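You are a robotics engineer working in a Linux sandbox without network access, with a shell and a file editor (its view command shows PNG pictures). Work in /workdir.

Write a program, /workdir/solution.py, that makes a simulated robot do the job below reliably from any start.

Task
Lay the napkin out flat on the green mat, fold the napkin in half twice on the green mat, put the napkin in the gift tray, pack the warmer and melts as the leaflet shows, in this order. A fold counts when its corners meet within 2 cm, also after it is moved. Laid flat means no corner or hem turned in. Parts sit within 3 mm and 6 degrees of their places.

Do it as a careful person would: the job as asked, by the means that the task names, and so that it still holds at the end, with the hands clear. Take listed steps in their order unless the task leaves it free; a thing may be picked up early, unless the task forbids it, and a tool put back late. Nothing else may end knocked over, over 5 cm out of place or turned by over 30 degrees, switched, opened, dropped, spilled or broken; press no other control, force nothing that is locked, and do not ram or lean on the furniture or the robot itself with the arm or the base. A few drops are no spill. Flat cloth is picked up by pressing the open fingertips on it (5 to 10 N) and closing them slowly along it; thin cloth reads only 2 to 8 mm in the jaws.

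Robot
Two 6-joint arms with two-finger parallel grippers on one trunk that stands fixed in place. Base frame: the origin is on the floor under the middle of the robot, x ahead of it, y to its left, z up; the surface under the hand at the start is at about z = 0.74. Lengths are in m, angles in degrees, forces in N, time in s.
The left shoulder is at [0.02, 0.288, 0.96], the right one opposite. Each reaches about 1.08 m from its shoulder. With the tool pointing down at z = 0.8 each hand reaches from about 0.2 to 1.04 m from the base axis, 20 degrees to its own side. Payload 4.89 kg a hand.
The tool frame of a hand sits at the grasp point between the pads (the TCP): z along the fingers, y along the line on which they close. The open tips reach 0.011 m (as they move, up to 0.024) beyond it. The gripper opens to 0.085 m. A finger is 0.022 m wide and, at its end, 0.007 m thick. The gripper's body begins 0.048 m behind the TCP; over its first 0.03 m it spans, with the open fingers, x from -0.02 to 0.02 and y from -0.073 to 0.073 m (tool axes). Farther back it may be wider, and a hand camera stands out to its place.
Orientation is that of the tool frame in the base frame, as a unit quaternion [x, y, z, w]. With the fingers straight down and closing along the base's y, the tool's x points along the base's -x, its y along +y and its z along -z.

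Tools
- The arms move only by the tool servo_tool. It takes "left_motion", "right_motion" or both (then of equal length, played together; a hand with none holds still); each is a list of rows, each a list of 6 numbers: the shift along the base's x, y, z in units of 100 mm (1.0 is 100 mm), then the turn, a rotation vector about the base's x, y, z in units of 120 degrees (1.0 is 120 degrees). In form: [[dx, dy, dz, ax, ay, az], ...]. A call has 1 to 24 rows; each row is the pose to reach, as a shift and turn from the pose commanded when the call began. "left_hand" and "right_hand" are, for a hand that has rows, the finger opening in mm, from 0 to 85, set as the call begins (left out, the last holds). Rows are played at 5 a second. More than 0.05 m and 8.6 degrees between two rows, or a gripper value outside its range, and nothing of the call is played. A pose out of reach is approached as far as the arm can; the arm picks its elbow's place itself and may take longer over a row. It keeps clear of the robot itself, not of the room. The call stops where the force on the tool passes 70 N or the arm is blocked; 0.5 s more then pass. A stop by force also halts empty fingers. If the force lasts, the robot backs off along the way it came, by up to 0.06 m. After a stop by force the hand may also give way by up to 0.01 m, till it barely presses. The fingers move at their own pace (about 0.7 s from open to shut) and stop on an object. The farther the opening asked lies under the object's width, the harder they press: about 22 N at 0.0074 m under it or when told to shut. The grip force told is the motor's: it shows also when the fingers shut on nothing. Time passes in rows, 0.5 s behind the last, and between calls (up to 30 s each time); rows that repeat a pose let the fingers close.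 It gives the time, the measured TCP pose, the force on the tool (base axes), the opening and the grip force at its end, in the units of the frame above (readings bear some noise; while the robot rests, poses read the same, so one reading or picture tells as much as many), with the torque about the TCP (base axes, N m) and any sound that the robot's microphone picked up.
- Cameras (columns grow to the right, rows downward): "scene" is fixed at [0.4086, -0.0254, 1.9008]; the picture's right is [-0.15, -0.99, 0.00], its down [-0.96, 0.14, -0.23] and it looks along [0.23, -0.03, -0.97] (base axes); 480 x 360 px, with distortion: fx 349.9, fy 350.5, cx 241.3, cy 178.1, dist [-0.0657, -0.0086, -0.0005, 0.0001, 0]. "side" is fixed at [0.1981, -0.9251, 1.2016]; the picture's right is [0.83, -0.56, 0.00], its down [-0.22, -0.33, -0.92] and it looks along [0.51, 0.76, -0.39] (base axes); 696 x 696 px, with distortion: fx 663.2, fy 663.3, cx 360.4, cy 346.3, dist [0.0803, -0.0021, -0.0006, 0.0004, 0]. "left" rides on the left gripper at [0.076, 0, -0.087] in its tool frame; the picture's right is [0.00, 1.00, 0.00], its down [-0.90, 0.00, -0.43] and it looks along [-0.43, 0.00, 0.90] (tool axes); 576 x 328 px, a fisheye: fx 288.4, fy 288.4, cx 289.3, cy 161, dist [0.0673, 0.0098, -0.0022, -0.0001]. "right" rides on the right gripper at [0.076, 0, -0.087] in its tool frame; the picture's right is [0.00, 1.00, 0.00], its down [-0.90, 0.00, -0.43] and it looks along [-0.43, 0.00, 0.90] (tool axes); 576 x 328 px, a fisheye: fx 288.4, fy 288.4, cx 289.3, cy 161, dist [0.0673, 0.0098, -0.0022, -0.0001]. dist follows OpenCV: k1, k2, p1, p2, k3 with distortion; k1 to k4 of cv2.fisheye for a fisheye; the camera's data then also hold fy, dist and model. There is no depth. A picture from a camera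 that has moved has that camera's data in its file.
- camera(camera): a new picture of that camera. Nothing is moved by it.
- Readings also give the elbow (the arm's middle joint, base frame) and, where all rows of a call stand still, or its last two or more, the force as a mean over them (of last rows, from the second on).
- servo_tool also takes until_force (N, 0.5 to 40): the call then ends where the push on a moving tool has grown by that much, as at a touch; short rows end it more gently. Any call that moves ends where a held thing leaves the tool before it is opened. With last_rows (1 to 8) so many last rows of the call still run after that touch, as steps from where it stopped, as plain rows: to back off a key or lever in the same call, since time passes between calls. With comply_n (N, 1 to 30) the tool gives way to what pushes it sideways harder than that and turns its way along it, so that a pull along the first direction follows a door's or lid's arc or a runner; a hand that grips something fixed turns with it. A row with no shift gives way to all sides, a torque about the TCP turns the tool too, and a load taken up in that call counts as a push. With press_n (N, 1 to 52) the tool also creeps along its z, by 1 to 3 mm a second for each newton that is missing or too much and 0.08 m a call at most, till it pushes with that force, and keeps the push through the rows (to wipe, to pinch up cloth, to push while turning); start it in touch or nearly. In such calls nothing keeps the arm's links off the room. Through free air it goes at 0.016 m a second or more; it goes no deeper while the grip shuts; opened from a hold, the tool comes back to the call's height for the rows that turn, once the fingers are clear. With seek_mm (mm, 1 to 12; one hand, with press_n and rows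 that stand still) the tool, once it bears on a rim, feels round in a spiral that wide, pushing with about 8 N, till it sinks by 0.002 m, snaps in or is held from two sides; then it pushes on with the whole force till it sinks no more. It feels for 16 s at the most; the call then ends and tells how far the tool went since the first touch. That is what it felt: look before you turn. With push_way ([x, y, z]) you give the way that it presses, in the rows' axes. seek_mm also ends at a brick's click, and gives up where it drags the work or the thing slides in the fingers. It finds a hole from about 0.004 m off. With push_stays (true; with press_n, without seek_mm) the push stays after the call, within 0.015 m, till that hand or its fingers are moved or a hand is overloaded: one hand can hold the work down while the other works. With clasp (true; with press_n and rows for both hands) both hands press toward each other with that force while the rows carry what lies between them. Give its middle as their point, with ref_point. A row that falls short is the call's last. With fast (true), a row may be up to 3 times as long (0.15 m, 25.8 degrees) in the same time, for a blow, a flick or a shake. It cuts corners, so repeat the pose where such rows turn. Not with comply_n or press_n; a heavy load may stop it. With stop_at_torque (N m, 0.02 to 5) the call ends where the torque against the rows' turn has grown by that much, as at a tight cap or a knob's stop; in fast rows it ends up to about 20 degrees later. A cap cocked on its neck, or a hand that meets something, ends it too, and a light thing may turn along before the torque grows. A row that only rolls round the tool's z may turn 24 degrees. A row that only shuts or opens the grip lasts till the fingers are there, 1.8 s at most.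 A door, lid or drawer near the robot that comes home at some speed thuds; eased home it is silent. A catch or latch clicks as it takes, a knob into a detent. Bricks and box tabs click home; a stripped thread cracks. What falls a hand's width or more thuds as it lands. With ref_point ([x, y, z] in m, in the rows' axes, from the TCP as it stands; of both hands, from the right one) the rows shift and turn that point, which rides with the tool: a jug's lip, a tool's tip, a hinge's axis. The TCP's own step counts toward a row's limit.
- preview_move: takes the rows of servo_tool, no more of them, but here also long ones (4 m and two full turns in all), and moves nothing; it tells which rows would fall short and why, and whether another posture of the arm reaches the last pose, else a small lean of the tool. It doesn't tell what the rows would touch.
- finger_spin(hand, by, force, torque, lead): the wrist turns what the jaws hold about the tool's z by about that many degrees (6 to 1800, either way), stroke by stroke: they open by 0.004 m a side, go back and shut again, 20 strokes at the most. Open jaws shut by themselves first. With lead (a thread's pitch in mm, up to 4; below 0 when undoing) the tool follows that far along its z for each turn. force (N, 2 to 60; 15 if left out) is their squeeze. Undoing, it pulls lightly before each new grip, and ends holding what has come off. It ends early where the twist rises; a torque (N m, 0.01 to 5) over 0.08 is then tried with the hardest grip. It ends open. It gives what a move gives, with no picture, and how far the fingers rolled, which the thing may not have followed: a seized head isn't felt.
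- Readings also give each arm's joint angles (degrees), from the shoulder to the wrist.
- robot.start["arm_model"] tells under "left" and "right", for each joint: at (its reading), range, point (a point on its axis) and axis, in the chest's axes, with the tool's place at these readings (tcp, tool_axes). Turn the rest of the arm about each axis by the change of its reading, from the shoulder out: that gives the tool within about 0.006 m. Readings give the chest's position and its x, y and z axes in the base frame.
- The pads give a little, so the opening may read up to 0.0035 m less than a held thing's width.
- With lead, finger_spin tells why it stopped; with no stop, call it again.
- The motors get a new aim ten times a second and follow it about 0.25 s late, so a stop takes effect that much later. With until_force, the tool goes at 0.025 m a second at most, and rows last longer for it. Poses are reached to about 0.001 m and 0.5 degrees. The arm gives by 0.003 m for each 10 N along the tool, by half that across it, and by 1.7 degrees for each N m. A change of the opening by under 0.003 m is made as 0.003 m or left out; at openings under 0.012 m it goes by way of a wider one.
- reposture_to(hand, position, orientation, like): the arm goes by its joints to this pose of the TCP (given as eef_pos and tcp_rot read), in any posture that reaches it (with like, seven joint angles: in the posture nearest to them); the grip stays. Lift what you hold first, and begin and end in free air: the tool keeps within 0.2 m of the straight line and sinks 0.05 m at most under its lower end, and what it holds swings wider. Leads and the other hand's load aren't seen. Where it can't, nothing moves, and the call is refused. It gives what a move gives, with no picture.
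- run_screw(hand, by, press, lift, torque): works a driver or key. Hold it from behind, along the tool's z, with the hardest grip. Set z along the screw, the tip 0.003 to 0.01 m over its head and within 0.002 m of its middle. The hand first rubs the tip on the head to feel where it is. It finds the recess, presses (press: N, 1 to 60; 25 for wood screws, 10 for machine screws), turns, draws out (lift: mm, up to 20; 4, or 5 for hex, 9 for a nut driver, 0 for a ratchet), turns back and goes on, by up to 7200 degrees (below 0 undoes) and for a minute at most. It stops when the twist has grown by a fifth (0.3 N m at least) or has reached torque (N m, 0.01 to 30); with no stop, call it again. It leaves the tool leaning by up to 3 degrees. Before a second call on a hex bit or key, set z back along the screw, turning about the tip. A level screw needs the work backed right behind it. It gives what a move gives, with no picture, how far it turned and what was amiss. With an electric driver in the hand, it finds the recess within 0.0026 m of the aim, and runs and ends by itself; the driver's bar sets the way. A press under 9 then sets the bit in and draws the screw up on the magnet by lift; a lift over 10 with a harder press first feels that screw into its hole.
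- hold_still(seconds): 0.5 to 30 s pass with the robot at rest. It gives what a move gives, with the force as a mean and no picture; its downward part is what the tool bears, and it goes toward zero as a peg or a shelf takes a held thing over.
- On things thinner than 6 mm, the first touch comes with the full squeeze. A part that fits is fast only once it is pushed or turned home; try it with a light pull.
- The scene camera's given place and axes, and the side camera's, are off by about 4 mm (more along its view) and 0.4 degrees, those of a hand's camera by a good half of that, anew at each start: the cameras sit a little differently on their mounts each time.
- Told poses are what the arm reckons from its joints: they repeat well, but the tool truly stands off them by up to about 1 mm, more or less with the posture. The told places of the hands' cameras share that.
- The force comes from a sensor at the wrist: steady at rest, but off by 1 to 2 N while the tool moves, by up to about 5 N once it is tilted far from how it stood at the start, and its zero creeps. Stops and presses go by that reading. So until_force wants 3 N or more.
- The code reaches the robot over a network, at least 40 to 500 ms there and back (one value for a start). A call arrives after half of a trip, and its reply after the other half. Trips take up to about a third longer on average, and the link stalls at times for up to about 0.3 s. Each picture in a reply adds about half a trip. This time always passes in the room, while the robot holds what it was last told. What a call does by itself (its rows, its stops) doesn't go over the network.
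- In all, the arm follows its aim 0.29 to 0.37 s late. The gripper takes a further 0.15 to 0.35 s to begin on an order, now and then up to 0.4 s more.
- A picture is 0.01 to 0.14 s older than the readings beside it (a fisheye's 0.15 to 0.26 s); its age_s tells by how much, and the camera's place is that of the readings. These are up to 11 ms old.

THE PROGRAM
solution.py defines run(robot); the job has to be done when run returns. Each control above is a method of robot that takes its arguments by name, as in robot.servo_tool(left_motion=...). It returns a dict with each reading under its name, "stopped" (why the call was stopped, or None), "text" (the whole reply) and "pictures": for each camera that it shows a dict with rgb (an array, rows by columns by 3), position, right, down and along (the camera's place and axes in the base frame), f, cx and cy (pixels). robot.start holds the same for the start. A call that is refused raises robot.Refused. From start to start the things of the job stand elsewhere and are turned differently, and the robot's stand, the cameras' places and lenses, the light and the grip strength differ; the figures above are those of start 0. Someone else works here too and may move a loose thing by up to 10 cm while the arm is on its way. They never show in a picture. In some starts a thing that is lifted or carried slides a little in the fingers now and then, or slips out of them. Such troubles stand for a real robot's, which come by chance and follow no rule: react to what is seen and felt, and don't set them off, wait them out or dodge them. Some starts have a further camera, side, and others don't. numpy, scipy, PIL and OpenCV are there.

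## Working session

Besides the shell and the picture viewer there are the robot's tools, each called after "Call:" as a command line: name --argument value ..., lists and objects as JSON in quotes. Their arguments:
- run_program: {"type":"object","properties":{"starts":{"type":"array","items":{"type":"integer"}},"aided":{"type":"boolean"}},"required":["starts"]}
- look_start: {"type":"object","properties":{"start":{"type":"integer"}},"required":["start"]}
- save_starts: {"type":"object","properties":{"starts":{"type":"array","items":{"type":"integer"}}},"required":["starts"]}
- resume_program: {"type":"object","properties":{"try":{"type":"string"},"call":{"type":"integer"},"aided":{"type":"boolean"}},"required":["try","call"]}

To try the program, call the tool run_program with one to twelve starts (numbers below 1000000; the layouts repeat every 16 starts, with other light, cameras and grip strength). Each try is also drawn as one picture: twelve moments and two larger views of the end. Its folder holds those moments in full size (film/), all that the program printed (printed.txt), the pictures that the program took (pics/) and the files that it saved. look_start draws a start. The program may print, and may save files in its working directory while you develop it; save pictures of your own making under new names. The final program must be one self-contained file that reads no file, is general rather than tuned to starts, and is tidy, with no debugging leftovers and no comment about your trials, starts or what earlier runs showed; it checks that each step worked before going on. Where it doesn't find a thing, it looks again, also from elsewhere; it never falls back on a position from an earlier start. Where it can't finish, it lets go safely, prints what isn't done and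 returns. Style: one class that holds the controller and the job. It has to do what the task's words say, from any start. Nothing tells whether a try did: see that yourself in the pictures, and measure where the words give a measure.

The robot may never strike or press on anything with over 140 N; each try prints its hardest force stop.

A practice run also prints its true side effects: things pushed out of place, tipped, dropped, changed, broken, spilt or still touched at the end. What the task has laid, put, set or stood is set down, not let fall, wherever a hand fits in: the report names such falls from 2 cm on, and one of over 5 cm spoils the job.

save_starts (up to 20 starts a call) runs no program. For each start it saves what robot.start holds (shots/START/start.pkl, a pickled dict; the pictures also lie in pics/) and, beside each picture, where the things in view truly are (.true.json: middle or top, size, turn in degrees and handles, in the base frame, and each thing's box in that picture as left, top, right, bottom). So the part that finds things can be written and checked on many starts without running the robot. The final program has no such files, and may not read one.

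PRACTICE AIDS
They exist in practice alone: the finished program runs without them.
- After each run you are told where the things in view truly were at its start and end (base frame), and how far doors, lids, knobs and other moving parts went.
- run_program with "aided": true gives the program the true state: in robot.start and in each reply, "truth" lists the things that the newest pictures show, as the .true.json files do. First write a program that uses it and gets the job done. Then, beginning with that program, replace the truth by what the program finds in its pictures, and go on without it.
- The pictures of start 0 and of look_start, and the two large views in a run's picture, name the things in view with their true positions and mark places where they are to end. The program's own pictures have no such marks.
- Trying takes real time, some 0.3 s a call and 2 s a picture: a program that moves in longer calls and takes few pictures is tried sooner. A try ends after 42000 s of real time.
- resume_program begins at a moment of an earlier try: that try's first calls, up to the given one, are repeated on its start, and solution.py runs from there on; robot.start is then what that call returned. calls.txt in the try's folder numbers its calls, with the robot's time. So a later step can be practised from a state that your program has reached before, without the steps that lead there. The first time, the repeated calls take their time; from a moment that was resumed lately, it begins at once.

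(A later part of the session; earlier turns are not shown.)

```bash
cd /workdir && cat src/a2_parts.py src/e_parts_vision.py src/f_pack.py
```

```text
BOARD = 0.752
BLOCK = 0.772          # the top of the tray's socket block
RIM = 0.778
TRAY = np.array([0.317, 0.222])
BAY = -0.047           # from the tray's middle to that of its bay, along x
UP = np.array([0, 0, 1.0, 0, 0, 0])


# profile and rims: circles (radius, height); hue and vivid: see likeness; seat: from the tray's middle;
# mouth: the circle (radius, z) that the part goes into; hold: the fingertips' height on the part.
class Part(namedtuple("Part", "profile rims hue vivid seat mouth hold")):
    radius = property(lambda self: max(self.profile)[0])
    half = property(lambda self: self.profile[-1][1] / 2)


MELT = ([(0.0138, 0.0), (0.0145, 0.001), (0.0145, 0.0178), (0.012, 0.021)], [(0.0145, 0.018)])
PARTS = {
    "tealight": Part([(0.019, 0.0), (0.019, 0.017)], [(0.019, 0.017)], 84, 0.55,
                     (0.105, 0.0548, 0.758), (0.0296, BLOCK), 0.011),
    "warmer": Part([(0.029, 0.0), (0.029, 0.0576)], [(0.029, 0.0576), (0.0244, 0.0576)], 183, 0.2,
                   (0.105, 0.0548, 0.765), (0.0296, BLOCK), 0.03),
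    "dish": Part([(0.024, 0.0), (0.0292, 0.008), (0.0292, 0.021)], [(0.0292, 0.021)], None, 0.0,
                 (0.105, 0.0548, 0.816), (0.0291, 0.8226), 0.009),
    "red melt": Part(*MELT, 1, 0.7, (0.105, 0.0548, 0.826), (0.0292, 0.837), 0.012),
    "purple melt": Part(*MELT, -55, 0.45, (0.1304, -0.0718, 0.765), (0.0157, BLOCK), 0.009),
    "orange melt": Part(*MELT, 59, 0.6, (0.1304, -0.0201, 0.765), (0.0157, BLOCK), 0.009),
    "green melt": Part(*MELT, 132, 0.35, (0.0796, -0.0718, 0.765), (0.0157, BLOCK), 0.009),
    "pink melt": Part(*MELT, -20, 0.3, (0.0796, -0.0201, 0.765), (0.0157, BLOCK), 0.009),
}


def circle(radius, z, x=0.0, y=0.0):
    return np.column_stack([radius * unit(np.arange(0, 360, 7.5)).T + (x, y), np.full(48, z)])


def nudged(pic, error):
    """The picture with its camera shifted and turned a little, in the camera's own axes."""
    axes = np.array([pic["right"], pic["down"], pic["along"]])
    right, down, along = Rotation.from_rotvec(error[3:]).as_matrix() @ axes
    return dict(pic, position=pic["position"] + error[:3] @ axes, right=right, down=down, along=along)


def finger_reach(opening):
    """How far the fingertips stand beyond the TCP."""
    return 0.057 * np.sqrt(1 - (opening / 0.114 - 0.096) ** 2) - 0.0322


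def hand_boxes(opening):
    """Points on boxes, in the tool frame: three round each finger, one round the body, one round the camera."""
    half, tip = opening / 2, finger_reach(opening)
    boxes = [((-x, x), side * (half + np.array(y)), z) for side in (-1, 1) for x, y, z in (
        (0.011, (0.0, 0.008), (-0.03, tip)), (0.016, (0.0, 0.016), (-0.04, tip - 0.02)),
        (0.02, (0.0, 0.032), (-0.06, tip - 0.034)))]
    boxes += [((-0.035, 0.035), (-0.066, 0.066), (-0.1, -0.05)), ((0.05, 0.1), (-0.025, 0.025), (-0.11, -0.07))]
    return [np.stack(np.meshgrid(*(np.linspace(*ends, 3) for ends in box)), -1).reshape(-1, 3) for box in boxes]


def sample(image, pixels):
    pixels = pixels.astype(np.float32)
    return cv2.remap(image, pixels[..., 0], pixels[..., 1], cv2.INTER_LINEAR)


def likeness(part, rgb):
    """From 0 to 1: how well colours suit a part, by their hue and vividness, or by being white."""
    red, yellow = tints(rgb)
    vivid, hue = np.hypot(red, yellow - 0.07), np.degrees(np.arctan2(yellow - 0.07, red))
    if part.hue is None:
        return np.clip((rgb[..., 2] - 120) / 80, 0, 1) * np.clip((0.3 - vivid) / 0.12, 0, 1)
    return np.exp(-0.5 * (wrap(hue - part.hue) / 11) ** 2) * np.clip((vivid - part.vivid) / 0.15, 0, 1)


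class Shape:
    """Circles that bound a solid, and circles that show as edges, to be fitted to pictures.

    A state is the shape's position, its rotation vector and six numbers by which the camera is nudged.
    """

    def __init__(self, solid, rims):
        self.solid = np.concatenate(solid) if solid else None
        self.rims = rims

    @staticmethod
    def pixels(pic, points, state):
        return project(nudged(pic, state[6:]), Rotation.from_rotvec(state[3:6]).apply(points) + state[:3])

    def edges(self, pic, state):
        """The points of the shape that lie on edges in a picture, and the normals of these edges."""
        loops = []
        if self.solid is not None:
            uv = self.pixels(pic, self.solid, state)
            hull = cv2.convexHull(uv.astype(np.float32), returnPoints=False).ravel()
            hull = np.append(hull, hull[0])
            run = np.append(0.0, np.cumsum(norm(np.diff(uv[hull], axis=0))))
            stops = np.linspace(0.0, run[-1], 64, endpoint=False)
            loops.append(np.column_stack([np.interp(stops, run, column) for column in self.solid[hull].T]))
        eye = Rotation.from_rotvec(state[3:6]).inv().apply(pic["position"] - state[:3])
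        loops += [rim for rim in self.rims if eye[2] - rim[0, 2] > 0.2 * norm(eye - rim[0])]
        ways = np.concatenate([np.roll(uv, 1, 0) - np.roll(uv, -1, 0)
                               for uv in (self.pixels(pic, loop, state) for loop in loops)])
        return np.concatenate(loops), ways[:, ::-1] * (1, -1) / np.maximum(norm(ways), 1e-9)[:, None]

    @staticmethod
    def contrast(pic, pixels, normals):
        return norm(sample(pic["lab"], pixels + normals) - sample(pic["lab"], pixels - normals))

    def snap(self, pics, state, within):
        """The level shift of a state that puts the edges on the most contrast."""
        shifts = np.pad(grid((0, 0), within, within, 0.001).reshape(-1, 2), ((0, 0), (0, 1)))
        score = np.zeros(len(shifts))
        for pic in pics:
            points, normals = self.edges(pic, state)
            pixels = project(pic, Rotation.from_rotvec(state[3:6]).apply(points) + state[:3] + shifts[:, None])
            score += (np.sqrt(self.contrast(pic, pixels, normals)) * (sample(pic["free"], pixels) == 255)).sum(1)
        return state + np.pad(shifts[np.argmax(score)], (0, 9))

    def fit(self, pics, state, spread, reaches=(4, 2.5, 1.5)):
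        """The state that suits the pictures best, and the share of its edges that they bear out.

        spread tells how far each number of the state may be off; zero keeps it fixed.
        """
        spread, change = np.pad(spread, (0, 12 - len(spread))), np.zeros(12)
        free = spread > 0
        for reach in reaches:
            found, offered = [], 0
            for pic in pics:
                points, normals = self.edges(pic, state + change)
                steps = np.arange(-reach - 1, reach + 1.01, 0.2)
                lines = self.pixels(pic, points, state + change)[:, None] + steps[:, None] * normals[:, None]
                strength = self.contrast(pic, lines, normals[:, None])
                best = np.argmax(strength * (1 - 0.3 * (steps / steps[-1]) ** 2), 1)
                rows = np.arange(len(best))
                shown = (sample(pic["free"], lines) == 255).all(1)
                good = shown & (strength[rows, best] > 3.0) & (np.abs(steps[best]) < reach + 0.7)
                found.append((pic, points[good], normals[good], lines[rows, best][good]))
                offered += shown.sum()
            if sum(len(entry[1]) for entry in found) < 20:
                return state, 0.0

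            def misses(scaled):
                change[free] = scaled * spread[free]
                off = np.concatenate([((self.pixels(pic, points, state + change) - seen) * normals).sum(1)
                                      for pic, points, normals, seen in found if len(points)])
                return np.append(off / (0.25 + off ** 2) ** 0.25, scaled)

            result = optimize.least_squares(misses, change[free] / spread[free], max_nfev=12)
            off = misses(result.x)[:-free.sum()]
        return state + change, np.exp(-(off / 0.9) ** 4).sum() / offered


def body(part, sunk=0.0):
    """The shape of a part about its middle, without what is sunk into a socket."""
    return Shape([circle(radius, max(z, sunk) - part.half) for radius, z in part.profile],
                 [circle(radius, z - part.half) for radius, z in part.rims])


def sockets(names):
    return Shape([], [circle(*PARTS[name].mouth, *PARTS[name].seat[:2]) for name in names if PARTS[name].mouth[1] == BLOCK])


def state_at(position, turn=(0.0, 0.0, 0.0)):
    return np.concatenate([position, turn, np.zeros(6)])


def axis_of(state):
    return Rotation.from_rotvec(state[3:6]).apply([0.0, 0.0, 1.0])


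def upended(state):
    return state_at(state[:3], (Rotation.from_rotvec(state[3:6]) * Rotation.from_rotvec([np.pi, 0.0, 0.0])).as_rotvec())


def tilt_of(state):
    return np.degrees(np.arccos(np.clip(axis_of(state)[2], -1, 1)))


    # ------------------------------------------------------------------ seeing the tray and the parts

    def on_tray(self, x, y):
        return self.tray[:2] + Rotation.from_rotvec(self.tray[3:6]).apply([x, y, 0.0])[:2]

    def spot_tray(self, pic):
        """The state of the tray: the oblong that is warmer in colour than all around it."""
        cell = 0.002
        xy = grid(self.mat + (-0.06, -0.42), 0.36, 0.4, cell)
        rgb, seen = top_view(pic, xy, RIM)
        red, yellow = tints(cv2.GaussianBlur(rgb, (0, 0), 0.7))
        warmth = np.where(seen, np.clip(red + yellow, 0.0, 0.6) * (red > -0.05), 0.25).astype(np.float32)
        local, best = grid((0, 0), 0.21, 0.21, cell), (0.08, None)
        for yaw in np.arange(-24, 25, 1.5):
            beyond = (np.abs(local @ np.column_stack([unit(yaw), unit(yaw + 90)])) - TRAY / 2).max(-1)
            inside, outside = (beyond > -0.012) & (beyond < 0), (beyond > 0) & (beyond < 0.012)
            score = cv2.filter2D(warmth, -1, np.float32(inside / inside.sum() - outside / outside.sum()))
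            if score.max() > best[0]:
                best = (score.max(), state_at([*xy.reshape(-1, 2)[np.argmax(score)], 0.0], [0, 0, np.radians(yaw)]))
        if best[1] is None:
            return None
        shape = sockets(name for name in PARTS if name not in self.packed)
        state, share = shape.fit([pic], shape.snap([pic], best[1], 0.024), [0.01, 0.01, 0, 0, 0, 0.03])
        return state if share > 0.5 else None

    @staticmethod
    def spot(name, pic, centre, half, z=None, white=False):
        """Where a picture shows a blob like the part, on the level of its middle. None if nowhere."""
        part, cell = PARTS[name]._replace(hue=None) if white else PARTS[name], 0.0015
        radius, z = part.radius, BOARD + part.half if z is None else z
        xy = grid(centre, half[0] + 2 * radius, half[1] + 2 * radius, cell)
        rgb, seen = top_view(pic, xy, z)
        alike = np.float32(likeness(part, cv2.GaussianBlur(rgb, (0, 0), 0.7)) * seen)
        alike = cv2.morphologyEx(alike, cv2.MORPH_CLOSE, disc(0.8 * radius / cell))
        out = norm(grid((0, 0), 2 * radius, 2 * radius, cell)) / radius
        inside, around = out < 1.05, (out > 1.3) & (out < 1.9)
        score = cv2.filter2D(alike, -1, np.float32(inside / inside.sum() - 1.3 * around / around.sum()))
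        score[(np.abs(xy - centre) > half).any(-1)] = 0.0
        if score.max() < 0.22:
            return None
        peak = xy.reshape(-1, 2)[np.argmax(score)]
        return np.append(xy[(score > 0.9 * score.max()) & (norm(xy - peak) < radius)].mean(0), z)

    def stance(self, name, pics, near):
        """How a part stands or lies, from pictures of two places. None if they do not bear it out."""
        part = PARTS[name]
        spots = [self.spot(name, pic, near[:2], (0.06, 0.06), near[2]) for pic in pics]
        coloured = [spot for spot in spots if spot is not None]
        if name == "tealight" and len(coloured) == 1:
            spots = [self.spot(name, pic, coloured[0][:2], (0.02, 0.02), near[2], white=True) if spot is None else spot
                     for spot, pic in zip(spots, pics)]
        if any(spot is None for spot in spots):
            return None
        rays = [(spot - pic["position"]) / norm(spot - pic["position"]) for spot, pic in zip(spots, pics)]
        across = [np.eye(3) - np.outer(ray, ray) for ray in rays]
        middle = np.linalg.solve(sum(across), sum(plane @ spot for plane, spot in zip(across, spots)))
        shape, spread = body(part), [0.01, 0.01, 0.01, 0.3, 0.3]
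        half, fits = part.half, []
        for z in (BOARD + half, middle[2], middle[2] - half):
            fits.append(shape.fit(pics, shape.snap(pics, state_at([*middle[:2], z]), 0.01), spread))
        state, share = max(fits, key=lambda fit: fit[1])
        if share < 0.6 or tilt_of(state) > 6 or abs(state[2] - half - BOARD) > 0.003:
            turns = [np.radians(tilt) * np.append(unit(way), 0.0) for tilt in (40, 90) for way in range(0, 360, 45)]
            fits += [shape.fit(pics, state_at(middle, turn), spread, (6, 4, 2.5, 1.5)) for turn in turns]
            state, share = max(fits, key=lambda fit: fit[1] + 0.04 * (tilt_of(fit[0]) < 8))
        self.fits = fits
        if share < 0.35:
            return None
        ends = (state, upended(state))
        if tilt_of(state) > 60 and name == "tealight":
            return max(ends, key=lambda end: (np.mean(coloured, 0) - end[:3]) @ axis_of(end))
        if tilt_of(state) > 60 and name.endswith("melt"):
            return min(ends, key=partial(self.outline_misfit, name, pics))
        return state

    @staticmethod
    def outline_misfit(name, pics, state):
        """How badly a part's outline in the pictures suits a state, whatever its place and the blur."""
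        part, ways = PARTS[name], unit(np.arange(0, 360, 7.5))
        solid, outlines = body(part).solid, []
        for pic in pics:
            size = norm(np.ptp(Shape.pixels(pic, solid, state), axis=0)) / 2
            offsets = grid((0, 0), size, size, 0.25)
            rgb = sample(np.float32(pic["rgb"]), project(pic, state[:3]) + offsets)
            colour = (rgb @ [[1, 0], [-1, 1], [0, -1]]) @ unit(part.hue) / (rgb.sum(-1) + 60)
            level = 0.3 * np.median(colour[norm(offsets) < size / 2]) + 0.7 * np.median(colour[norm(offsets) > size])
            outlines.append((offsets[largest(colour > level)] @ ways).max(0))
        slack = np.column_stack([*ways, np.ones(ways.shape[1])])

        def misses(turn):
            turned = state_at(state[:3], (Rotation.from_rotvec(turn) * Rotation.from_rotvec(state[3:6])).as_rotvec())
            off = np.array([(Shape.pixels(pic, solid, turned) @ ways).max(0) for pic in pics]).T - np.transpose(outlines)
            return np.append(off - slack @ np.linalg.lstsq(slack, off, rcond=None)[0], 5 * turn)

        return optimize.least_squares(misses, np.zeros(3)).cost
    # ------------------------------------------------------------------ packing the parts

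    def move(self, *poses, speed=0.24, opening=None, **options):
        grip = None if opening is None else {"right": 1000 * opening}
        return self.go({"right": list(poses)}, speed, grip, **options)

    def watch(self, hand="right"):
        """A picture from a hand, once it has come to rest."""
        self.stay([hand])
        return self.look(hand)

    def view(self, xy, z, yaw, hand="right"):
        now, path = self.pose(hand), [self.aim(hand, xy, z, yaw)]
        if norm(now[:2] - xy) > 0.03:
            path = [self.raised(hand, 0.89), self.aim(hand, xy, max(z, 0.89), yaw)] + path
        elif now[2] < z - 0.02:
            path = [self.raised(hand, z - 0.02)] + path
        self.go({hand: path}, grip={hand: 85} if now[2] > z - 0.03 else None)
        return self.watch(hand)

    def overviews(self):
        for x, y, z, yaw in ((-0.16, -0.54, 1.1, 0), (-0.02, -0.6, 1.03, 50), (-0.02, -0.38, 1.03, -50)):
            yield self.view(self.on_mat(x, y), z, yaw)

    def find_tray(self):
        """Find the tray from above, then fix its place from close by."""
        for pic in self.overviews():
            tray = self.spot_tray(pic)
            if tray is not None:
                self.tray = tray
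                self.spot_loose(pic, self.on_tray(0.0, -0.25), (0.2, 0.17))
                if self.fit_sockets("right"):
                    return True
        return False

    def spot_loose(self, pic, centre, half):
        spots = {name: self.spot(name, pic, centre, half) for name in PARTS if name not in self.packed}
        self.loose.update({name: spot for name, spot in spots.items() if spot is not None})
        return spots

    def fit_sockets(self, hand):
        """Look at the free sockets. This tells the tray's place and, the first time, how the hand's camera sits."""
        first = hand not in self.camera_errors
        stands = [(0.03, 0.0, 1.03, 0), (0.1, -0.02, 0.87, -85), (0.085, 0.0, 0.85, 0), (0.1, 0.0, 0.87, 85)]
        pics = [self.view(self.on_tray(x, y), z, yaw, hand) for x, y, z, yaw in (stands if first else [(0.09, 0.0, 0.9, 0)])]
        shape = sockets(name for name in list(PARTS)[1:] if name not in self.packed)
        spread = [0.01, 0.01, 0, 0, 0, 0.05 * (len(shape.rims) > 1)] + first * [0.003, 0.003, 0.003, 0.005, 0.005, 0.005]
        state, share = shape.fit(pics, shape.snap(pics, self.tray, 0.012), spread, (6, 4, 2.5, 1.5))
        self.w("calib", hand, np.round(state * 1000, 1).tolist(), share)
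        if share < 0.55:
            return False
        self.tray = state_at(state[:3], state[3:6])
        self.camera_errors.setdefault(hand, state[6:])
        return True

    def leads(self, name):
        """Places at which a part may be: where it was last, then what views from above show."""
        if name in self.loose:
            yield self.loose[name]
        for half in ((0.2, 0.17), (0.26, 0.42)):
            for pic in self.overviews():
                near = self.spot_loose(pic, self.on_tray(0.0, -0.25), half)[name]
                if near is not None:
                    yield near

    def find(self, name):
        """The state of a loose part, and posts for the other parts round it. None if it is not seen."""
        part = PARTS[name]
        for near in self.leads(name):
            by_stack = self.packed and norm(near[:2] - self.seat_of("warmer")[:2]) < 0.11
            z = max(near[2] + part.half + 0.085, 0.89 * bool(by_stack))
            pics = [self.view(near[:2], z, -40)]
            nearer = self.spot(name, pics[0], near[:2], (0.09, 0.09), near[2])
            if nearer is None:
                continue
            if norm(nearer - near) > 0.02:
                near, pics = nearer, [self.view(nearer[:2], z, -40)]
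            pics.append(self.view(near[:2], z, 40))
            state = self.stance(name, pics, near)
            self.report(name, "stance", state, sorted([(round(q, 2), round(tilt_of(s)), round(heading(axis_of(s)))) for s, q in self.fits])[::-1][:5])
            if state is not None:
                self.loose[name] = state[:3]
                spots = list(self.loose.items())
                spots += [(other, self.spot(other, pic, state[:2], (0.11, 0.11))) for pic in pics for other in self.loose]
                return state, [(*spot[:2], PARTS[other].radius, spot[2] + PARTS[other].half) for other, spot in spots
                               if other != name and spot is not None and norm(spot[:2] - state[:2]) > 0.025]
        return None, []

    def seat_of(self, name):
        part = PARTS[name]
        return np.append(self.on_tray(*part.seat[:2]), part.seat[2] + part.half)

    def posts(self, loose):
        """What a hand must keep off, as upright posts (x, y, radius, top): the rim, the napkin, the leaflet, parts."""
        (x, y), steps = TRAY / 2 - 0.0035, np.linspace(-1, 1, 60)
        posts = [(*self.on_tray(*point), 0.0035, RIM) for s in steps
                 for point in ((x, s * y), (-x, s * y), (0.048, s * y), (s * x, y), (s * x, -y))]
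        posts += [(*self.on_tray(0.235 + back, 0.35 * s - 0.1), 0.03, TABLE + 2.7 * back + 0.03)
                  for s in steps for back in (0.0, 0.02, 0.045, 0.09)]
        posts += [(*self.seat_of(name)[:2], PARTS[name].radius, self.seat_of(name)[2] + PARTS[name].half)
                  for name in self.packed]
        return np.array(posts + loose)

    def clearance(self, pose, opening, posts, load=()):
        points = pose[:3] + self.attitude(pose).apply(np.concatenate([*hand_boxes(opening), *load]))
        beside = norm(points[:, None, :2] - posts[:, :2]) - posts[:, 2]
        return np.maximum(beside, points[:, None, 2] - posts[:, 3]).min()

    def roomiest(self, poses, opening, posts):
        """The pose that leaves the most room, and of equal ones the least turned."""
        return max(poses, key=lambda pose: min(self.clearance(pose, opening, posts), 0.01) - 2e-5 * abs(pose[3])
                   - (not self.reaches("right", pose + 0.1 * UP)))

    def gripping(self, part, middle, yaw, lean=(0.0, 0.0), depth=None):
        """The pose in which the fingertips reach `depth` past a part's middle."""
        depth = part.half - part.hold if depth is None else depth
        return self.placed(middle[:2], middle[2], yaw, lean, finger_reach(2 * part.radius) - depth)

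    def grips(self, part):
        return -0.005 < self.width("right") - 2 * part.radius < 0.003 and self.now["right_grasp_force"] > 5

    def take(self, name, state, pose):
        """Shut the jaws on a part, after a last look from close by. Tells whether they hold it."""
        part = PARTS[name]
        above = 2 * part.half - part.hold + 0.012 + 0.012 * (tilt_of(state) > 10)
        self.move(pose + max(self.pose("right")[2] - pose[2], above) * UP, pose + above * UP, opening=2 * part.radius + 0.014)
        again, share = body(part).fit([self.watch()], state, [0.003, 0.003], (6, 4, 2.5, 1.5))
        self.report(name, "last", again, round(share, 2))
        pose = pose + np.pad(again[:2] - state[:2], (0, 4))
        if share < 0.4:
            return False
        if self.move(pose + (above - 0.006) * UP, pose, speed=0.025, until_force=8):
            if self.pose("right")[2] - pose[2] > 0.008:
                return False
            self.move(self.pose("right") + 0.002 * UP)
        self.stay(["right"], grip=2000 * part.radius - 8)
        return self.grips(part)

    def release(self, part, wider=0.0045):
        self.stay(["right"], grip=max(2000 * part.radius + 1000 * wider, 1000 * self.width("right")))
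        self.move(self.pose("right") + 0.035 * UP, speed=0.08)

    def ferry(self, name, goal, posts):
        """Carry a part to over a pose, as low as the things on the way allow. Tells whether it is still held."""
        part, start = PARTS[name], self.pose("right")
        path, load = np.linspace(start, goal, 16), [circle(part.radius, finger_reach(2 * part.radius) + part.hold)]
        for z in np.arange(start[2] + 0.02, 1.0, 0.01):
            path[:, 2] = np.maximum(path[:, 2], z)
            if min(self.clearance(pose, 2 * part.radius, posts, load) for pose in path) > 0.012:
                break
        stopped = self.move(*path, speed=0.15)
        self.loose[name] = np.append(self.pose("right")[:2], BOARD + part.half)
        return not stopped and self.grips(part)

    def set_down(self, name, goal, posts):
        if self.ferry(name, goal, posts):
            self.move(goal + 0.012 * UP, speed=0.1)
            self.move(goal - 0.006 * UP, speed=0.01, until_force=4)

    def stand_up(self, name, state, loose):
        """Take a part that lies or leans, turn it up and set it down on a free spot of the board."""
        part, posts = PARTS[name], self.posts(loose)
        tilt, way = min(tilt_of(state), 90.0), heading(axis_of(state))
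        low, high = min(tilt / 2, 20.0), min(tilt - min(tilt / 2, 20.0), 46.0)
        plans = {wrap(way): (high, low), wrap(way + 180): (low, high)}
        pose = self.roomiest([self.gripping(part, state, yaw, -first * unit(way), 0.007) for yaw, (first, _) in plans.items()],
                             2 * part.radius + 0.014, posts)
        spots = [self.on_tray(x, y) for x in np.arange(-0.1, 0.07, 0.04) for y in np.arange(-0.3, -0.17, 0.04)]
        goals = [self.gripping(part, [*xy, BOARD + part.half + 0.005], pose[3], plans[pose[3]][1] * unit(way), 0.007) for xy in spots]
        if self.take(name, state, pose):
            self.set_down(name, max(goals, key=lambda goal: min(self.clearance(goal, 0.085, posts), 0.015)
                                    + min((norm(posts[:, :2] - goal[:2]) - posts[:, 2]).min(), 0.07)), posts)
        self.release(part, 0.014)

    def sight(self, name, pic, held):
        """Where a picture shows the socket or the part that the held part goes into. None if not near its place."""
        part, xy = PARTS[name], self.seat_of(name)[:2]
        cv2.fillConvexPoly(pic["free"], cv2.convexHull(Shape.pixels(pic, 1.08 * body(part).solid, held).astype(np.int32)), 0)
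        if part.mouth[1] == BLOCK:
            shape, guess = Shape([], [circle(*part.mouth)]), state_at([*xy, 0.0])
        else:
            shape, guess = body(PARTS[self.packed[-1]]), state_at(self.seat_of(self.packed[-1]))
        state, share = shape.fit([pic], guess, [0.003, 0.003], (6, 4, 2.5, 1.5))
        self.w("mouth", np.round((state[:2] - xy) * 1000, 1), round(share, 2))
        if share < 0.5 or norm(state[:2] - xy) > 0.005:
            return None
        if part.mouth[1] == BLOCK:
            self.tray[:2] += state[:2] - xy
            return state[:2]
        return (state[:2] + xy) / 2

    def insert(self, name, state, loose):
        """Take a part to its seat and lower it by touch. Tells whether it was let go there."""
        part, posts, seat = PARTS[name], self.posts(loose), self.seat_of(name)
        sunk, rest = part.mouth[1] - part.seat[2], BOARD + part.half
        level = np.append(state[:2], rest if abs(state[2] - rest) < 0.004 else state[2])
        origin = self.roomiest([self.gripping(part, level, yaw) for yaw in range(-100, 101, 10)], 2 * part.radius + 0.014, posts)
        pose = self.roomiest([self.gripping(part, seat, yaw) for yaw in range(-100, 101, 5)], 2 * part.radius + 0.005, posts)
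        ahead = np.array([*(0.7 * part.radius * unit(pose[3])), 0.032 + sunk, 0, 0, 0])
        if not (self.take(name, state, origin) and self.ferry(name, pose + ahead, posts)):
            return False
        pic, now = self.watch(), self.pose("right")
        nominal = state_at(now[:3] + seat - pose[:3])
        held, share = body(part).fit([pic], nominal, [0.002, 0.002, 0.004, 0.1, 0.1], (6, 4, 2.5, 1.5))
        self.report(name, "held", held, np.round(self.attitude(now).inv().apply(held[:3] - nominal[:3]) * 1000, 1), round(share, 2))
        self.report(name, "nominal", nominal, round(body(part).fit([pic], nominal, [0.0005, 0.0005, 0.0005], (2, 1.5))[1], 2))
        target = self.sight(name, pic, held)
        if target is None:
            self.set_down(name, origin, posts)
            self.release(part)
            self.find_tray()
            return False
        pose[:2] = target
        if self.move(np.array([*target, *now[2:]]), pose + (min(sunk, 0.007) + 0.006) * UP, speed=0.1):
            return False
        self.move(pose - 0.003 * UP, speed=0.008, until_force=5)
        self.w("short", round((self.pose("right")[2] - pose[2]) * 1000, 1))
        if self.grips(part) and name != "red melt" and self.pose("right")[2] - pose[2] > 0.003:
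            self.stay(["right"], press_n=8, seek_mm=4)
            self.w("short", round((self.pose("right")[2] - pose[2]) * 1000, 1))
        return self.grips(part)

    def seated(self, name):
        """Look at a part in its seat from two sides. Returns its state, or None, and whether it sits well."""
        part, seat = PARTS[name], self.seat_of(name)
        pics = [self.view(seat[:2], max(seat[2] + part.half + 0.07, 0.875 * ("dish" in self.packed)), yaw) for yaw in (-20, 60)]
        shape = body(part, (part.mouth[1] - part.seat[2]) * (part.mouth[1] == BLOCK))
        state, share = shape.fit(pics, shape.snap(pics, state_at(seat), 0.006), [0.005, 0.005, 0.005, 0.15, 0.15])
        self.report(name, "check", state, np.round((state[:3] - seat) * 1000, 1), round(share, 2))
        if share < 0.45 or self.spot(name, pics[0], seat[:2], (0.015, 0.015), seat[2]) is None and part.hue not in (None, 183):
            return None, False
        off = state[:3] - seat
        sits = norm(off[:2]) < (0.0026 if name == "red melt" else 0.007) and off[2] < 0.0035
        sits = sits and (name == "tealight" or tilt_of(state) < 6)
        if sits and part.mouth[1] == BLOCK and norm(off[:2]) > 0.002:
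            self.tray[:2] += off[:2]
        return state, sits

    def press_home(self, name, state):
        """Press on a part's top with both fingertips."""
        part = PARTS[name]
        opening, top = 2 * part.radius - 0.014, self.seat_of(name)[2] + part.half
        pose = self.roomiest([self.placed(state[:2], top, yaw, (0, 0), finger_reach(opening)) for yaw in range(-100, 101, 10)],
                             opening, self.posts([]))
        self.move(pose + 0.04 * UP, pose + 0.012 * UP, opening=opening)
        self.move(pose - 0.003 * UP, speed=0.008, until_force=6)
        self.move(pose + 0.04 * UP, speed=0.1)

    def pack(self, name):
        part, state, loose = PARTS[name], None, []
        for _ in range(8):
            if state is None:
                state, loose = self.find(name)
            if state is None:
                return False
            if tilt_of(state) > 9:
                self.stand_up(name, state, loose)
                state = None
                continue
            placed, state = self.insert(name, state, loose), None
            self.release(part)
            if placed:
                state, sits = self.seated(name)
                if state is not None and not sits and name != "red melt":
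                    self.press_home(name, state)
                    state, sits = self.seated(name)
                if sits:
                    self.packed.append(name)
                    del self.loose[name]
                    return True
        return False
```

```bash
cd /workdir && cat fq.py fq2.py && python3 fq.py runs/050 | cut -c1-220
```

```text
import re,glob,sys,numpy as np,ast
# fq.py RUN : accuracy by stage, corners in layer order
for d in sorted(glob.glob(sys.argv[1]+'_*')):
    L=open(d+'/log.txt').read().split('\n'); print('==',d[-7:],L[0].split('VAR')[-1]); line=''; order=None; swept=0
    for l in L:
        m=re.match(r'\[\d+s c([\d.]+)\] N\d+ (.*?) ?(area [\d.]+)? ?TRUE open (\S+) top (\S+) (\[\[.*\]\])',l)
        if not m: continue
        t=m.group(2); C=np.array(ast.literal_eval(m.group(6))); D=np.linalg.norm(C[:,None]-C,axis=-1); D2=np.linalg.norm((C[:,None]-C)[...,:2],axis=-1)
        f=lambda C:''.join('(%d,%d,%d)'%tuple(c) for c in C)
        if t.startswith('SEEN 0'):
            i=np.argsort(C[:,0]); n=i[:2][np.argsort(C[i[:2],1])]; fa=i[2:][np.argsort(C[i[2:],1])]; order=[fa[0],fa[1],n[1],n[0]]
            print('  flat',m.group(4),f(C[order]),[int(D2[order[k],order[(k+1)%4]]) for k in range(4)])
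        elif order is None: continue
        elif t.startswith('SEEN 1'): print('  f1',f(C[order]),int(D[order[0],order[1]]),int(D[order[2],order[3]])); swept=0
        elif t.startswith('swept') and D.max()>150: print('   sw',t[6:],f(C[order[2:]]))
        elif t.startswith('SEEN 2') and not swept: print('  f2',f(C[order]),f'{D.max():.0f}/{D2.max():.0f}'); swept=1
        elif t.startswith(('swept','swung','landed','unpl','stowed')): print(f'   {t[:4]} {D.max():.0f}/{D2.max():.0f}',f(C[order]) if t.startswith('stowed') and 'not' not in t else '',end='\n' if t.startswith('stowed') else '')
import re,glob,sys,numpy as np,ast
for d in sorted(glob.glob(sys.argv[1]+'_*')):
    L=open(d+'/log.txt').read().split('\n'); order=None; done=0; out=[]
    for l in L:
        m=re.match(r'\[\d+s c([\d.]+)\] N(\d+) (.*?) ?(area [\d.]+)? ?TRUE open (\S+) top (\S+) (\[\[.*\]\])',l)
        if not m: continue
        t=m.group(3); C=np.array(ast.literal_eval(m.group(7)))
        f=lambda C:''.join('(%d,%d,%d)'%tuple(c) for c in C)
        if t.startswith('SEEN 0'):
            i=np.argsort(C[:,0]); n=i[:2][np.argsort(C[i[:2],1])]; fa=i[2:][np.argsort(C[i[2:],1])]; order=[fa[0],fa[1],n[1],n[0]]; done=0
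        elif order is not None and not done and t.startswith(('SEEN 1','swept','opened','stroked','SEEN 2','ends','brushed','down')):
            out.append(f'  N{m.group(2)} {t[:20] if not t.startswith("ends") else "ends "+str(np.round(ast.literal_eval(t[5:])[2:]).astype(int).tolist()) if "None" not in t else t[:5]:32s} '+f(C[order]))
            done=t.startswith('SEEN 2')
    if out: print('==',d[-7:],L[0].split('VAR')[-1]); print('\n'.join(out))
== start65 [7s c2.3]    servo_tool {'left_motion': 7}  |l [0.6775, 0.4215, 1.0][0.0, -0.0, -0.0] F[-0.2, -0.1, -0.2] w0.0852 g0.1
  flat 0.94 (171,-158,1)(154,162,1)(-177,140,1)(-151,-180,9) [320, 331, 321, 322]
== start66 [5s c1.9]    servo_tool {'left_motion': 5}  |l [0.6252, 0.4155, 1.0][0.0, 0.0, -0.0] F[0.3, -0.4, 0.2] w0.0853 g0.1
  flat 0.97 (149,-152,12)(150,169,1)(-183,164,2)(-177,-169,7) [321, 333, 333, 326]
  f1 (139,38,1)(142,43,1)(-188,53,4)(-192,47,1) 5 7
   sw 0.0081 0.0088 (-152,43,24)(-157,46,4)
  f2 (151,39,1)(157,46,1)(148,40,6)(147,39,17) 20/12
   swep 21/15    swun 21/17    land 21/17    unpl 22/17    stow 22/17 (-199,-278,19)(-204,-277,19)(-199,-290,24)(-199,-293,33)
== start70 [7s c2.3]    servo_tool {'left_motion': 7}  |l [0.6279, 0.5662, 1.0003][-0.0, 0.0, -0.0] F[0.2, -0.5, -0.3] w0.0853 g0.0
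  flat 0.97 (119,-148,6)(117,176,1)(-212,188,13)(-209,-137,2) [324, 329, 325, 328]
  f1 (143,8,1)(125,17,1)(-211,-13,7)(-191,-3,1) 20 23
   sw 0.002 0.0023 (-176,-9,10)(-182,1,0)
  f2 (139,16,1)(120,21,1)(134,15,4)(14,-76,9) 155/155
   swep 123/115    swun 112/102    land 113/104    unpl 151/148    stow 151/148 (-184,-263,19)(-196,-287,19)(-189,-273,22)(-135,-403,48)
== start71 [7s c2.3]    servo_tool {'left_motion': 7}  |l [0.5783, 0.4179, 1.0001][-0.0, 0.0, -0.0] F[0.7, -0.3, 0.8] w0.0851 g0.0
  flat 0.97 (152,-167,4)(151,166,4)(-180,156,7)(-177,-178,1) [333, 331, 334, 329]
  f1 (134,50,1)(140,55,7)(-192,48,9)(-196,42,7) 9 7
   sw 0.0072 0.0096 (-165,41,25)(-159,34,13)
  f2 (159,45,1)(165,49,4)(142,48,3)(145,43,4) 23/23
   swep 23/23    swun 31/31    land 31/30    unpl 31/30 == start72 [7s c2.3]    servo_tool {'left_motion': 7}  |l [0.5256, 0.4178, 1.0][-0.0, -0.0, -0.0] F[0.1, -0.5, 0.0] w0.0851 g0.1
  flat 0.97 (119,-130,2)(120,199,1)(-213,194,7)(-211,-122,12) [329, 333, 316, 330]
  f1 (142,45,1)(142,52,1)(-192,48,4)(-190,46,1) 7 4
   sw 0.0099 0.0027 (-160,37,32)(-159,49,2)
  f2 (146,45,1)(145,52,1)(136,50,6)(79,30,4) 70/70
   swep 68/68    swun 77/77    land 79/79    unpl 80/80    stow 80/80 (-191,-251,24)(-198,-261,19)(-191,-273,24)(-179,-330,23)
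== start73 [7s c2.7]    servo_tool {'left_motion': 9}  |l [0.6776, 0.5209, 1.0005][0.0, 0.0, -0.0] F[-0.3, -0.5, 1.2] w0.0852 g0.0
  flat 0.96 (121,-135,1)(111,192,3)(-214,183,13)(-210,-146,4) [327, 325, 329, 331]
  f1 (133,26,13)(147,8,6)(-182,21,5)(-199,18,6) 23 17
   sw 0.0065 0.0024 (-163,18,17)(-162,12,22)
== start75 [7s c2.3]    servo_tool {'left_motion': 7}  |l [0.6221, 0.4165, 0.9998][0.0, -0.0, -0.0] F[0.0, -0.3, 0.2] w0.0852 g0.0
  flat 0.96 (153,-163,4)(144,169,14)(-170,174,4)(-178,-159,2) [332, 314, 333, 331]
  f1 (144,42,2)(149,10,17)(-170,52,8)(-191,49,4) 35 21
   sw 0.0024 0.0024 (-152,51,25)(-152,41,0)
  f2 (203,46,2)(221,24,4)(191,45,1)(203,38,15) 37/37
   swep 39/39    swun 51/50    land 53/51    unpl 51/49    stow 51/49 (-170,-261,20)(-139,-261,32)(-182,-285,20)(-172,-278,34)
== start77 [6s c2.2]    servo_tool {'left_motion': 7}  |l [0.5377, 0.522, 1.0003][0.0, 0.0, -0.0] F[0.2, -0.8, 0.8] w0.0853 g0.0
  flat 0.96 (147,-161,18)(155,160,5)(-174,169,5)(-177,-162,4) [321, 329, 331, 324]
  f1 (138,13,1)(126,20,8)(-207,-1,8)(-196,12,7) 15 17
   sw 0.0031 0.0024 (-172,-9,16)(-174,10,1)
== start83 [6s c1.8]    servo_tool {'left_motion': 5}  |l [0.5502, 0.3698, 1.0005][0.0, 0.0, -0.0] F[0.3, 0.0, 0.5] w0.0852 g0.1
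  flat 0.96 (155,-167,5)(147,165,3)(-187,140,2)(-170,-187,1) [332, 334, 327, 325]
  f1 (137,45,3)(140,51,5)(-188,50,11)(-194,44,13) 7 8
   sw 0.002 0.0044 (-162,46,29)(-162,34,17)
  f2 (138,47,1)(141,52,2)(137,51,3)(134,54,8) 11/8
   swep 10/8    swun 14/14    land 17/17    unpl 17/17    stow 17/17 (-221,-269,19)(-223,-269,22)(-225,-283,20)(-228,-284,21)
== start85 [8s c2.4]    servo_tool {'left_motion': 8}  |l [0.6763, 0.514, 0.9999][0.0, 0.0, -0.0] F[-0.4, 0.1, 0.5] w0.0853 g0.0
  flat 0.96 (153,-149,1)(141,179,3)(-192,149,1)(-168,-180,10) [328, 334, 329, 322]
  f1 (141,15,2)(146,24,3)(-187,24,2)(-191,18,1) 10 7
   sw 0.0023 0.0044 (-157,14,28)(-156,21,0)
  f2 (154,12,1)(159,19,2)(155,17,5)(154,20,7) 10/9
   swep 9/9 == start86 [7s c2.5]    servo_tool {'left_motion': 7}  |l [0.6238, 0.5744, 1.0002][0.0, 0.0, -0.0] F[-0.1, -0.4, 0.2] w0.0853 g0.1
  flat 0.95 (119,-148,1)(120,178,2)(-209,192,11)(-207,-135,3) [326, 329, 327, 326]
  f1 (147,15,7)(138,23,5)(-195,23,5)(-187,21,3) 12 8
   sw 0.0047 0.004 (-163,21,9)(-163,17,0)
  f2 (140,33,6)(128,36,4)(134,24,6)(26,-98,18) 174/174
   swep 140/135    swun 128/124    land 147/143    unpl 175/174    stow 175/174 (-183,-257,26)(-188,-274,21)(-170,-277,23)(-99,-409,47)
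== start87 [7s c2.4]    servo_tool {'left_motion': 8}  |l [0.5744, 0.4199, 0.9996][0.0, 0.0, -0.0] F[-0.3, -0.4, -0.4] w0.0853 g0.1
  flat 0.97 (152,-154,1)(160,167,2)(-176,177,1)(-183,-155,1) [321, 336, 332, 335]
  f1 (141,44,10)(129,52,10)(-206,17,1)(-193,37,2) 14 23
   sw 0.0024 0.0024 (-165,11,6)(-166,14,21)
  f2 (128,63,9)(117,63,7)(146,38,11)(135,42,6) 38/38
   swep 36/36    swun 32/32    land 34/34    unpl 33/33    stow 34/33 (-195,-266,26)(-200,-283,25)(-167,-282,29)(-174,-292,23)
```

```bash
cd /workdir && ls runs | sed 's/_start.*//' | uniq -c | tail -22 | tr '\n' ' '; grep -n "0.0035\|0.0, 0.00" old/d_cloth_037.py old/d_cloth_049_slay.py old/d_cloth_classical.py | head; grep -n -A14 "N[0-9]* tips" runs/050_start77/log.txt | cut -c1-260 | head -40
```

```text
      4 028      10 029       1 030       3 031       2 032      12 033      12 034       6 035       6 036      12 037       1 038       1 039       1 040       1 041       1 042       1 043       1 044       4 046       3 047       4 048      12 049      12 050 old/d_cloth_037.py:68:        for deeper in (0.0, 0.008):
old/d_cloth_037.py:300:            far, near = (np.mean([corner["tip"] for corner in hems[hand]], 0) + (0.0, 0.0015) for hand in HANDS)
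old/d_cloth_037.py:409:            self.carry([lifted(0.04, 0.06), lifted(0.01, 0.025), lifted(0.0, 0.008)], 0.16)
old/d_cloth_037.py:416:        if not self.carry([landed(0.0, 0.008)], 0.1):
old/d_cloth_037.py:418:        self.go(landed(0.0, 0.008, 0.04), grip=dict.fromkeys(HANDS, 40))
old/d_cloth_049_slay.py:68:        for deeper in (0.0, 0.008):
old/d_cloth_049_slay.py:300:            far, near = (np.mean([corner["tip"] for corner in hems[hand]], 0) + (0.0, 0.0035) for hand in HANDS)
old/d_cloth_049_slay.py:441:            self.carry([lifted(0.04, 0.06), lifted(0.01, 0.025), lifted(0.0, 0.008)], 0.16)
old/d_cloth_classical.py:68:        for deeper in (0.0, 0.008):
old/d_cloth_classical.py:300:            far, near = (np.mean([corner["tip"] for corner in hems[hand]], 0) + (0.0, 0.0015) for hand in HANDS)
113:[1702s c173.6] N9 tips [[156, -172], [156, 160], [-173, 170], [-176, -161]]  TRUE open 0.96 top 0.758 [[147, -161, 18], [155, 160, 5], [-174, 169, 5], [-177, -162, 4]]
114-[1709s c175.4]    servo_tool {'left_motion': 4, 'right_motion': 4}  |l [0.7932, 0.2505, 0.767][-2.0, 0.0, 0.0] F[0.6, 0.1, 0.1] w0.0377 g0.0 |r [0.5047, 0.2595, 0.7684][-2.0, 0.0, 0.0] F[0.6, 0.7, -0.3] w0.0381 g0.0
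115-[1722s c176.7]    servo_tool {'press_n': 6, 'left_motion': 3, 'right_motion': 3}  |l [0.7932, 0.2503, 0.7638][-2.0, 0.0, -0.0] F[-1.4, -0.1, 7.8] w0.0381 g0.7 |r [0.5047, 0.2596, 0.7641][-2.0, 0.0, 0.0] F[-0.1, -0.9, 5.4] w0.0384 g0.2
116-[1805s c182.3]    servo_tool {'press_n': 6, 'left_motion': 1, 'left_hand': 0.0, 'right_motion': 1, 'right_hand': 0.0}  |l [0.7938, 0.2503, 0.7651][-2.0, 0.0, -0.0] F[0.6, -1.0, 5.8] w0.0024 g5.5 |r [0.5047, 0.2593, 0.7653][-2.0, -0.0, 0.0] F[-0.5, -1.1, 6.
117-[1850s c185.2]    servo_tool {'left_motion': 11, 'right_motion': 11}  |l [0.7791, 0.337, 0.95][-0.0, -0.0, 0.0] F[0.6, 0.0, 0.0] w0.0024 g5.6 |r [0.4858, 0.3296, 0.9492][-0.0, 0.0, 19.0] F[0.6, 0.5, -0.1] w0.002 g7.9
118-[1863s c186.1]    servo_tool {'left_motion': 1, 'right_motion': 1}  |l [0.7817, 0.3371, 0.9525][0.0, -0.0, -0.0] F[-0.6, -0.2, -0.4] w0.0024 g5.5 |r [0.485, 0.3291, 0.9514][-0.0, 0.0, 19.0] F[1.0, 0.2, -0.8] w0.002 g7.5
119-[1866s c186.1]    look side 25
120-[1866s c186.1] N10 hang 0.2974260817373658  TRUE open 0.08 top 0.942 [[135, 77, 40], [127, 99, 37], [-203, 92, 52], [-194, 72, 36]]
121-[1916s c189.3]    servo_tool {'left_motion': 12, 'right_motion': 12}  |l [0.7815, 0.1214, 0.7743][-0.0, 0.0, 0.0] F[-0.3, 0.1, 0.8] w0.0024 g5.2 |r [0.4843, 0.1222, 0.7746][0.0, -0.0, -0.0] F[0.7, 0.4, 1.5] w0.002 g7.7
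122-[1936s c191.0]    servo_tool {'left_motion': 1, 'left_hand': 24.0, 'right_motion': 1, 'right_hand': 24.0}  |l [0.7815, 0.1215, 0.7742][-0.0, 0.0, 0.0] F[-0.1, 0.2, 0.5] w0.0245 g0.0 |r [0.4837, 0.1218, 0.7739][0.0, -0.0, -0.0] F[0.3, 0.3, 0.3] w0.0241 g0.1
123-[1952s c193.1]    servo_tool {'left_motion': 7, 'right_motion': 7}  |l [0.7819, 0.077, 0.8531][-0.0, -0.0, -0.0] F[0.0, -0.5, 0.1] w0.0245 g0.0 |r [0.4845, 0.0773, 0.8531][0.0, -0.0, -0.0] F[-0.1, 0.2, -0.5] w0.0241 g0.1
124-[1961s c196.0]    servo_tool {'left_motion': 11, 'left_hand': 85.0, 'right_motion': 11, 'right_hand': 85.0}  |l [0.5481, 0.2726, 1.1696][0.0, -0.0, 0.0] F[-0.2, 0.1, -0.1] w0.0847 g0.0 |r [0.488, -0.1887, 1.0][-0.0, 1.0, -0.0] F[0.3, 0.6, -0.5] w0.0853 g0.
125-[1962s c196.0]    look left 26
126-[1962s c196.0] N11 SEEN 1 1.2 0.3 0.4 1.0 [170 333 164 326] 0.013 area 0.0583 TRUE open 0.51 top 0.753 [[138, 13, 1], [126, 20, 8], [-207, -1, 8], [-196, 12, 7]]
127-[1972s c199.4]    servo_tool {'left_motion': 13, 'left_hand': 44.0, 'right_motion': 13, 'right_hand': 44.0}  |l [0.474, 0.2449, 0.8137][-89.0, 3.0, 0.0] F[0.5, -0.1, 0.3] w0.0445 g0.1 |r [0.4764, 0.1119, 0.8135][91.0, 3.0, -0.0] F[0.6, -0.4, 0.6] w0.0445 g
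```

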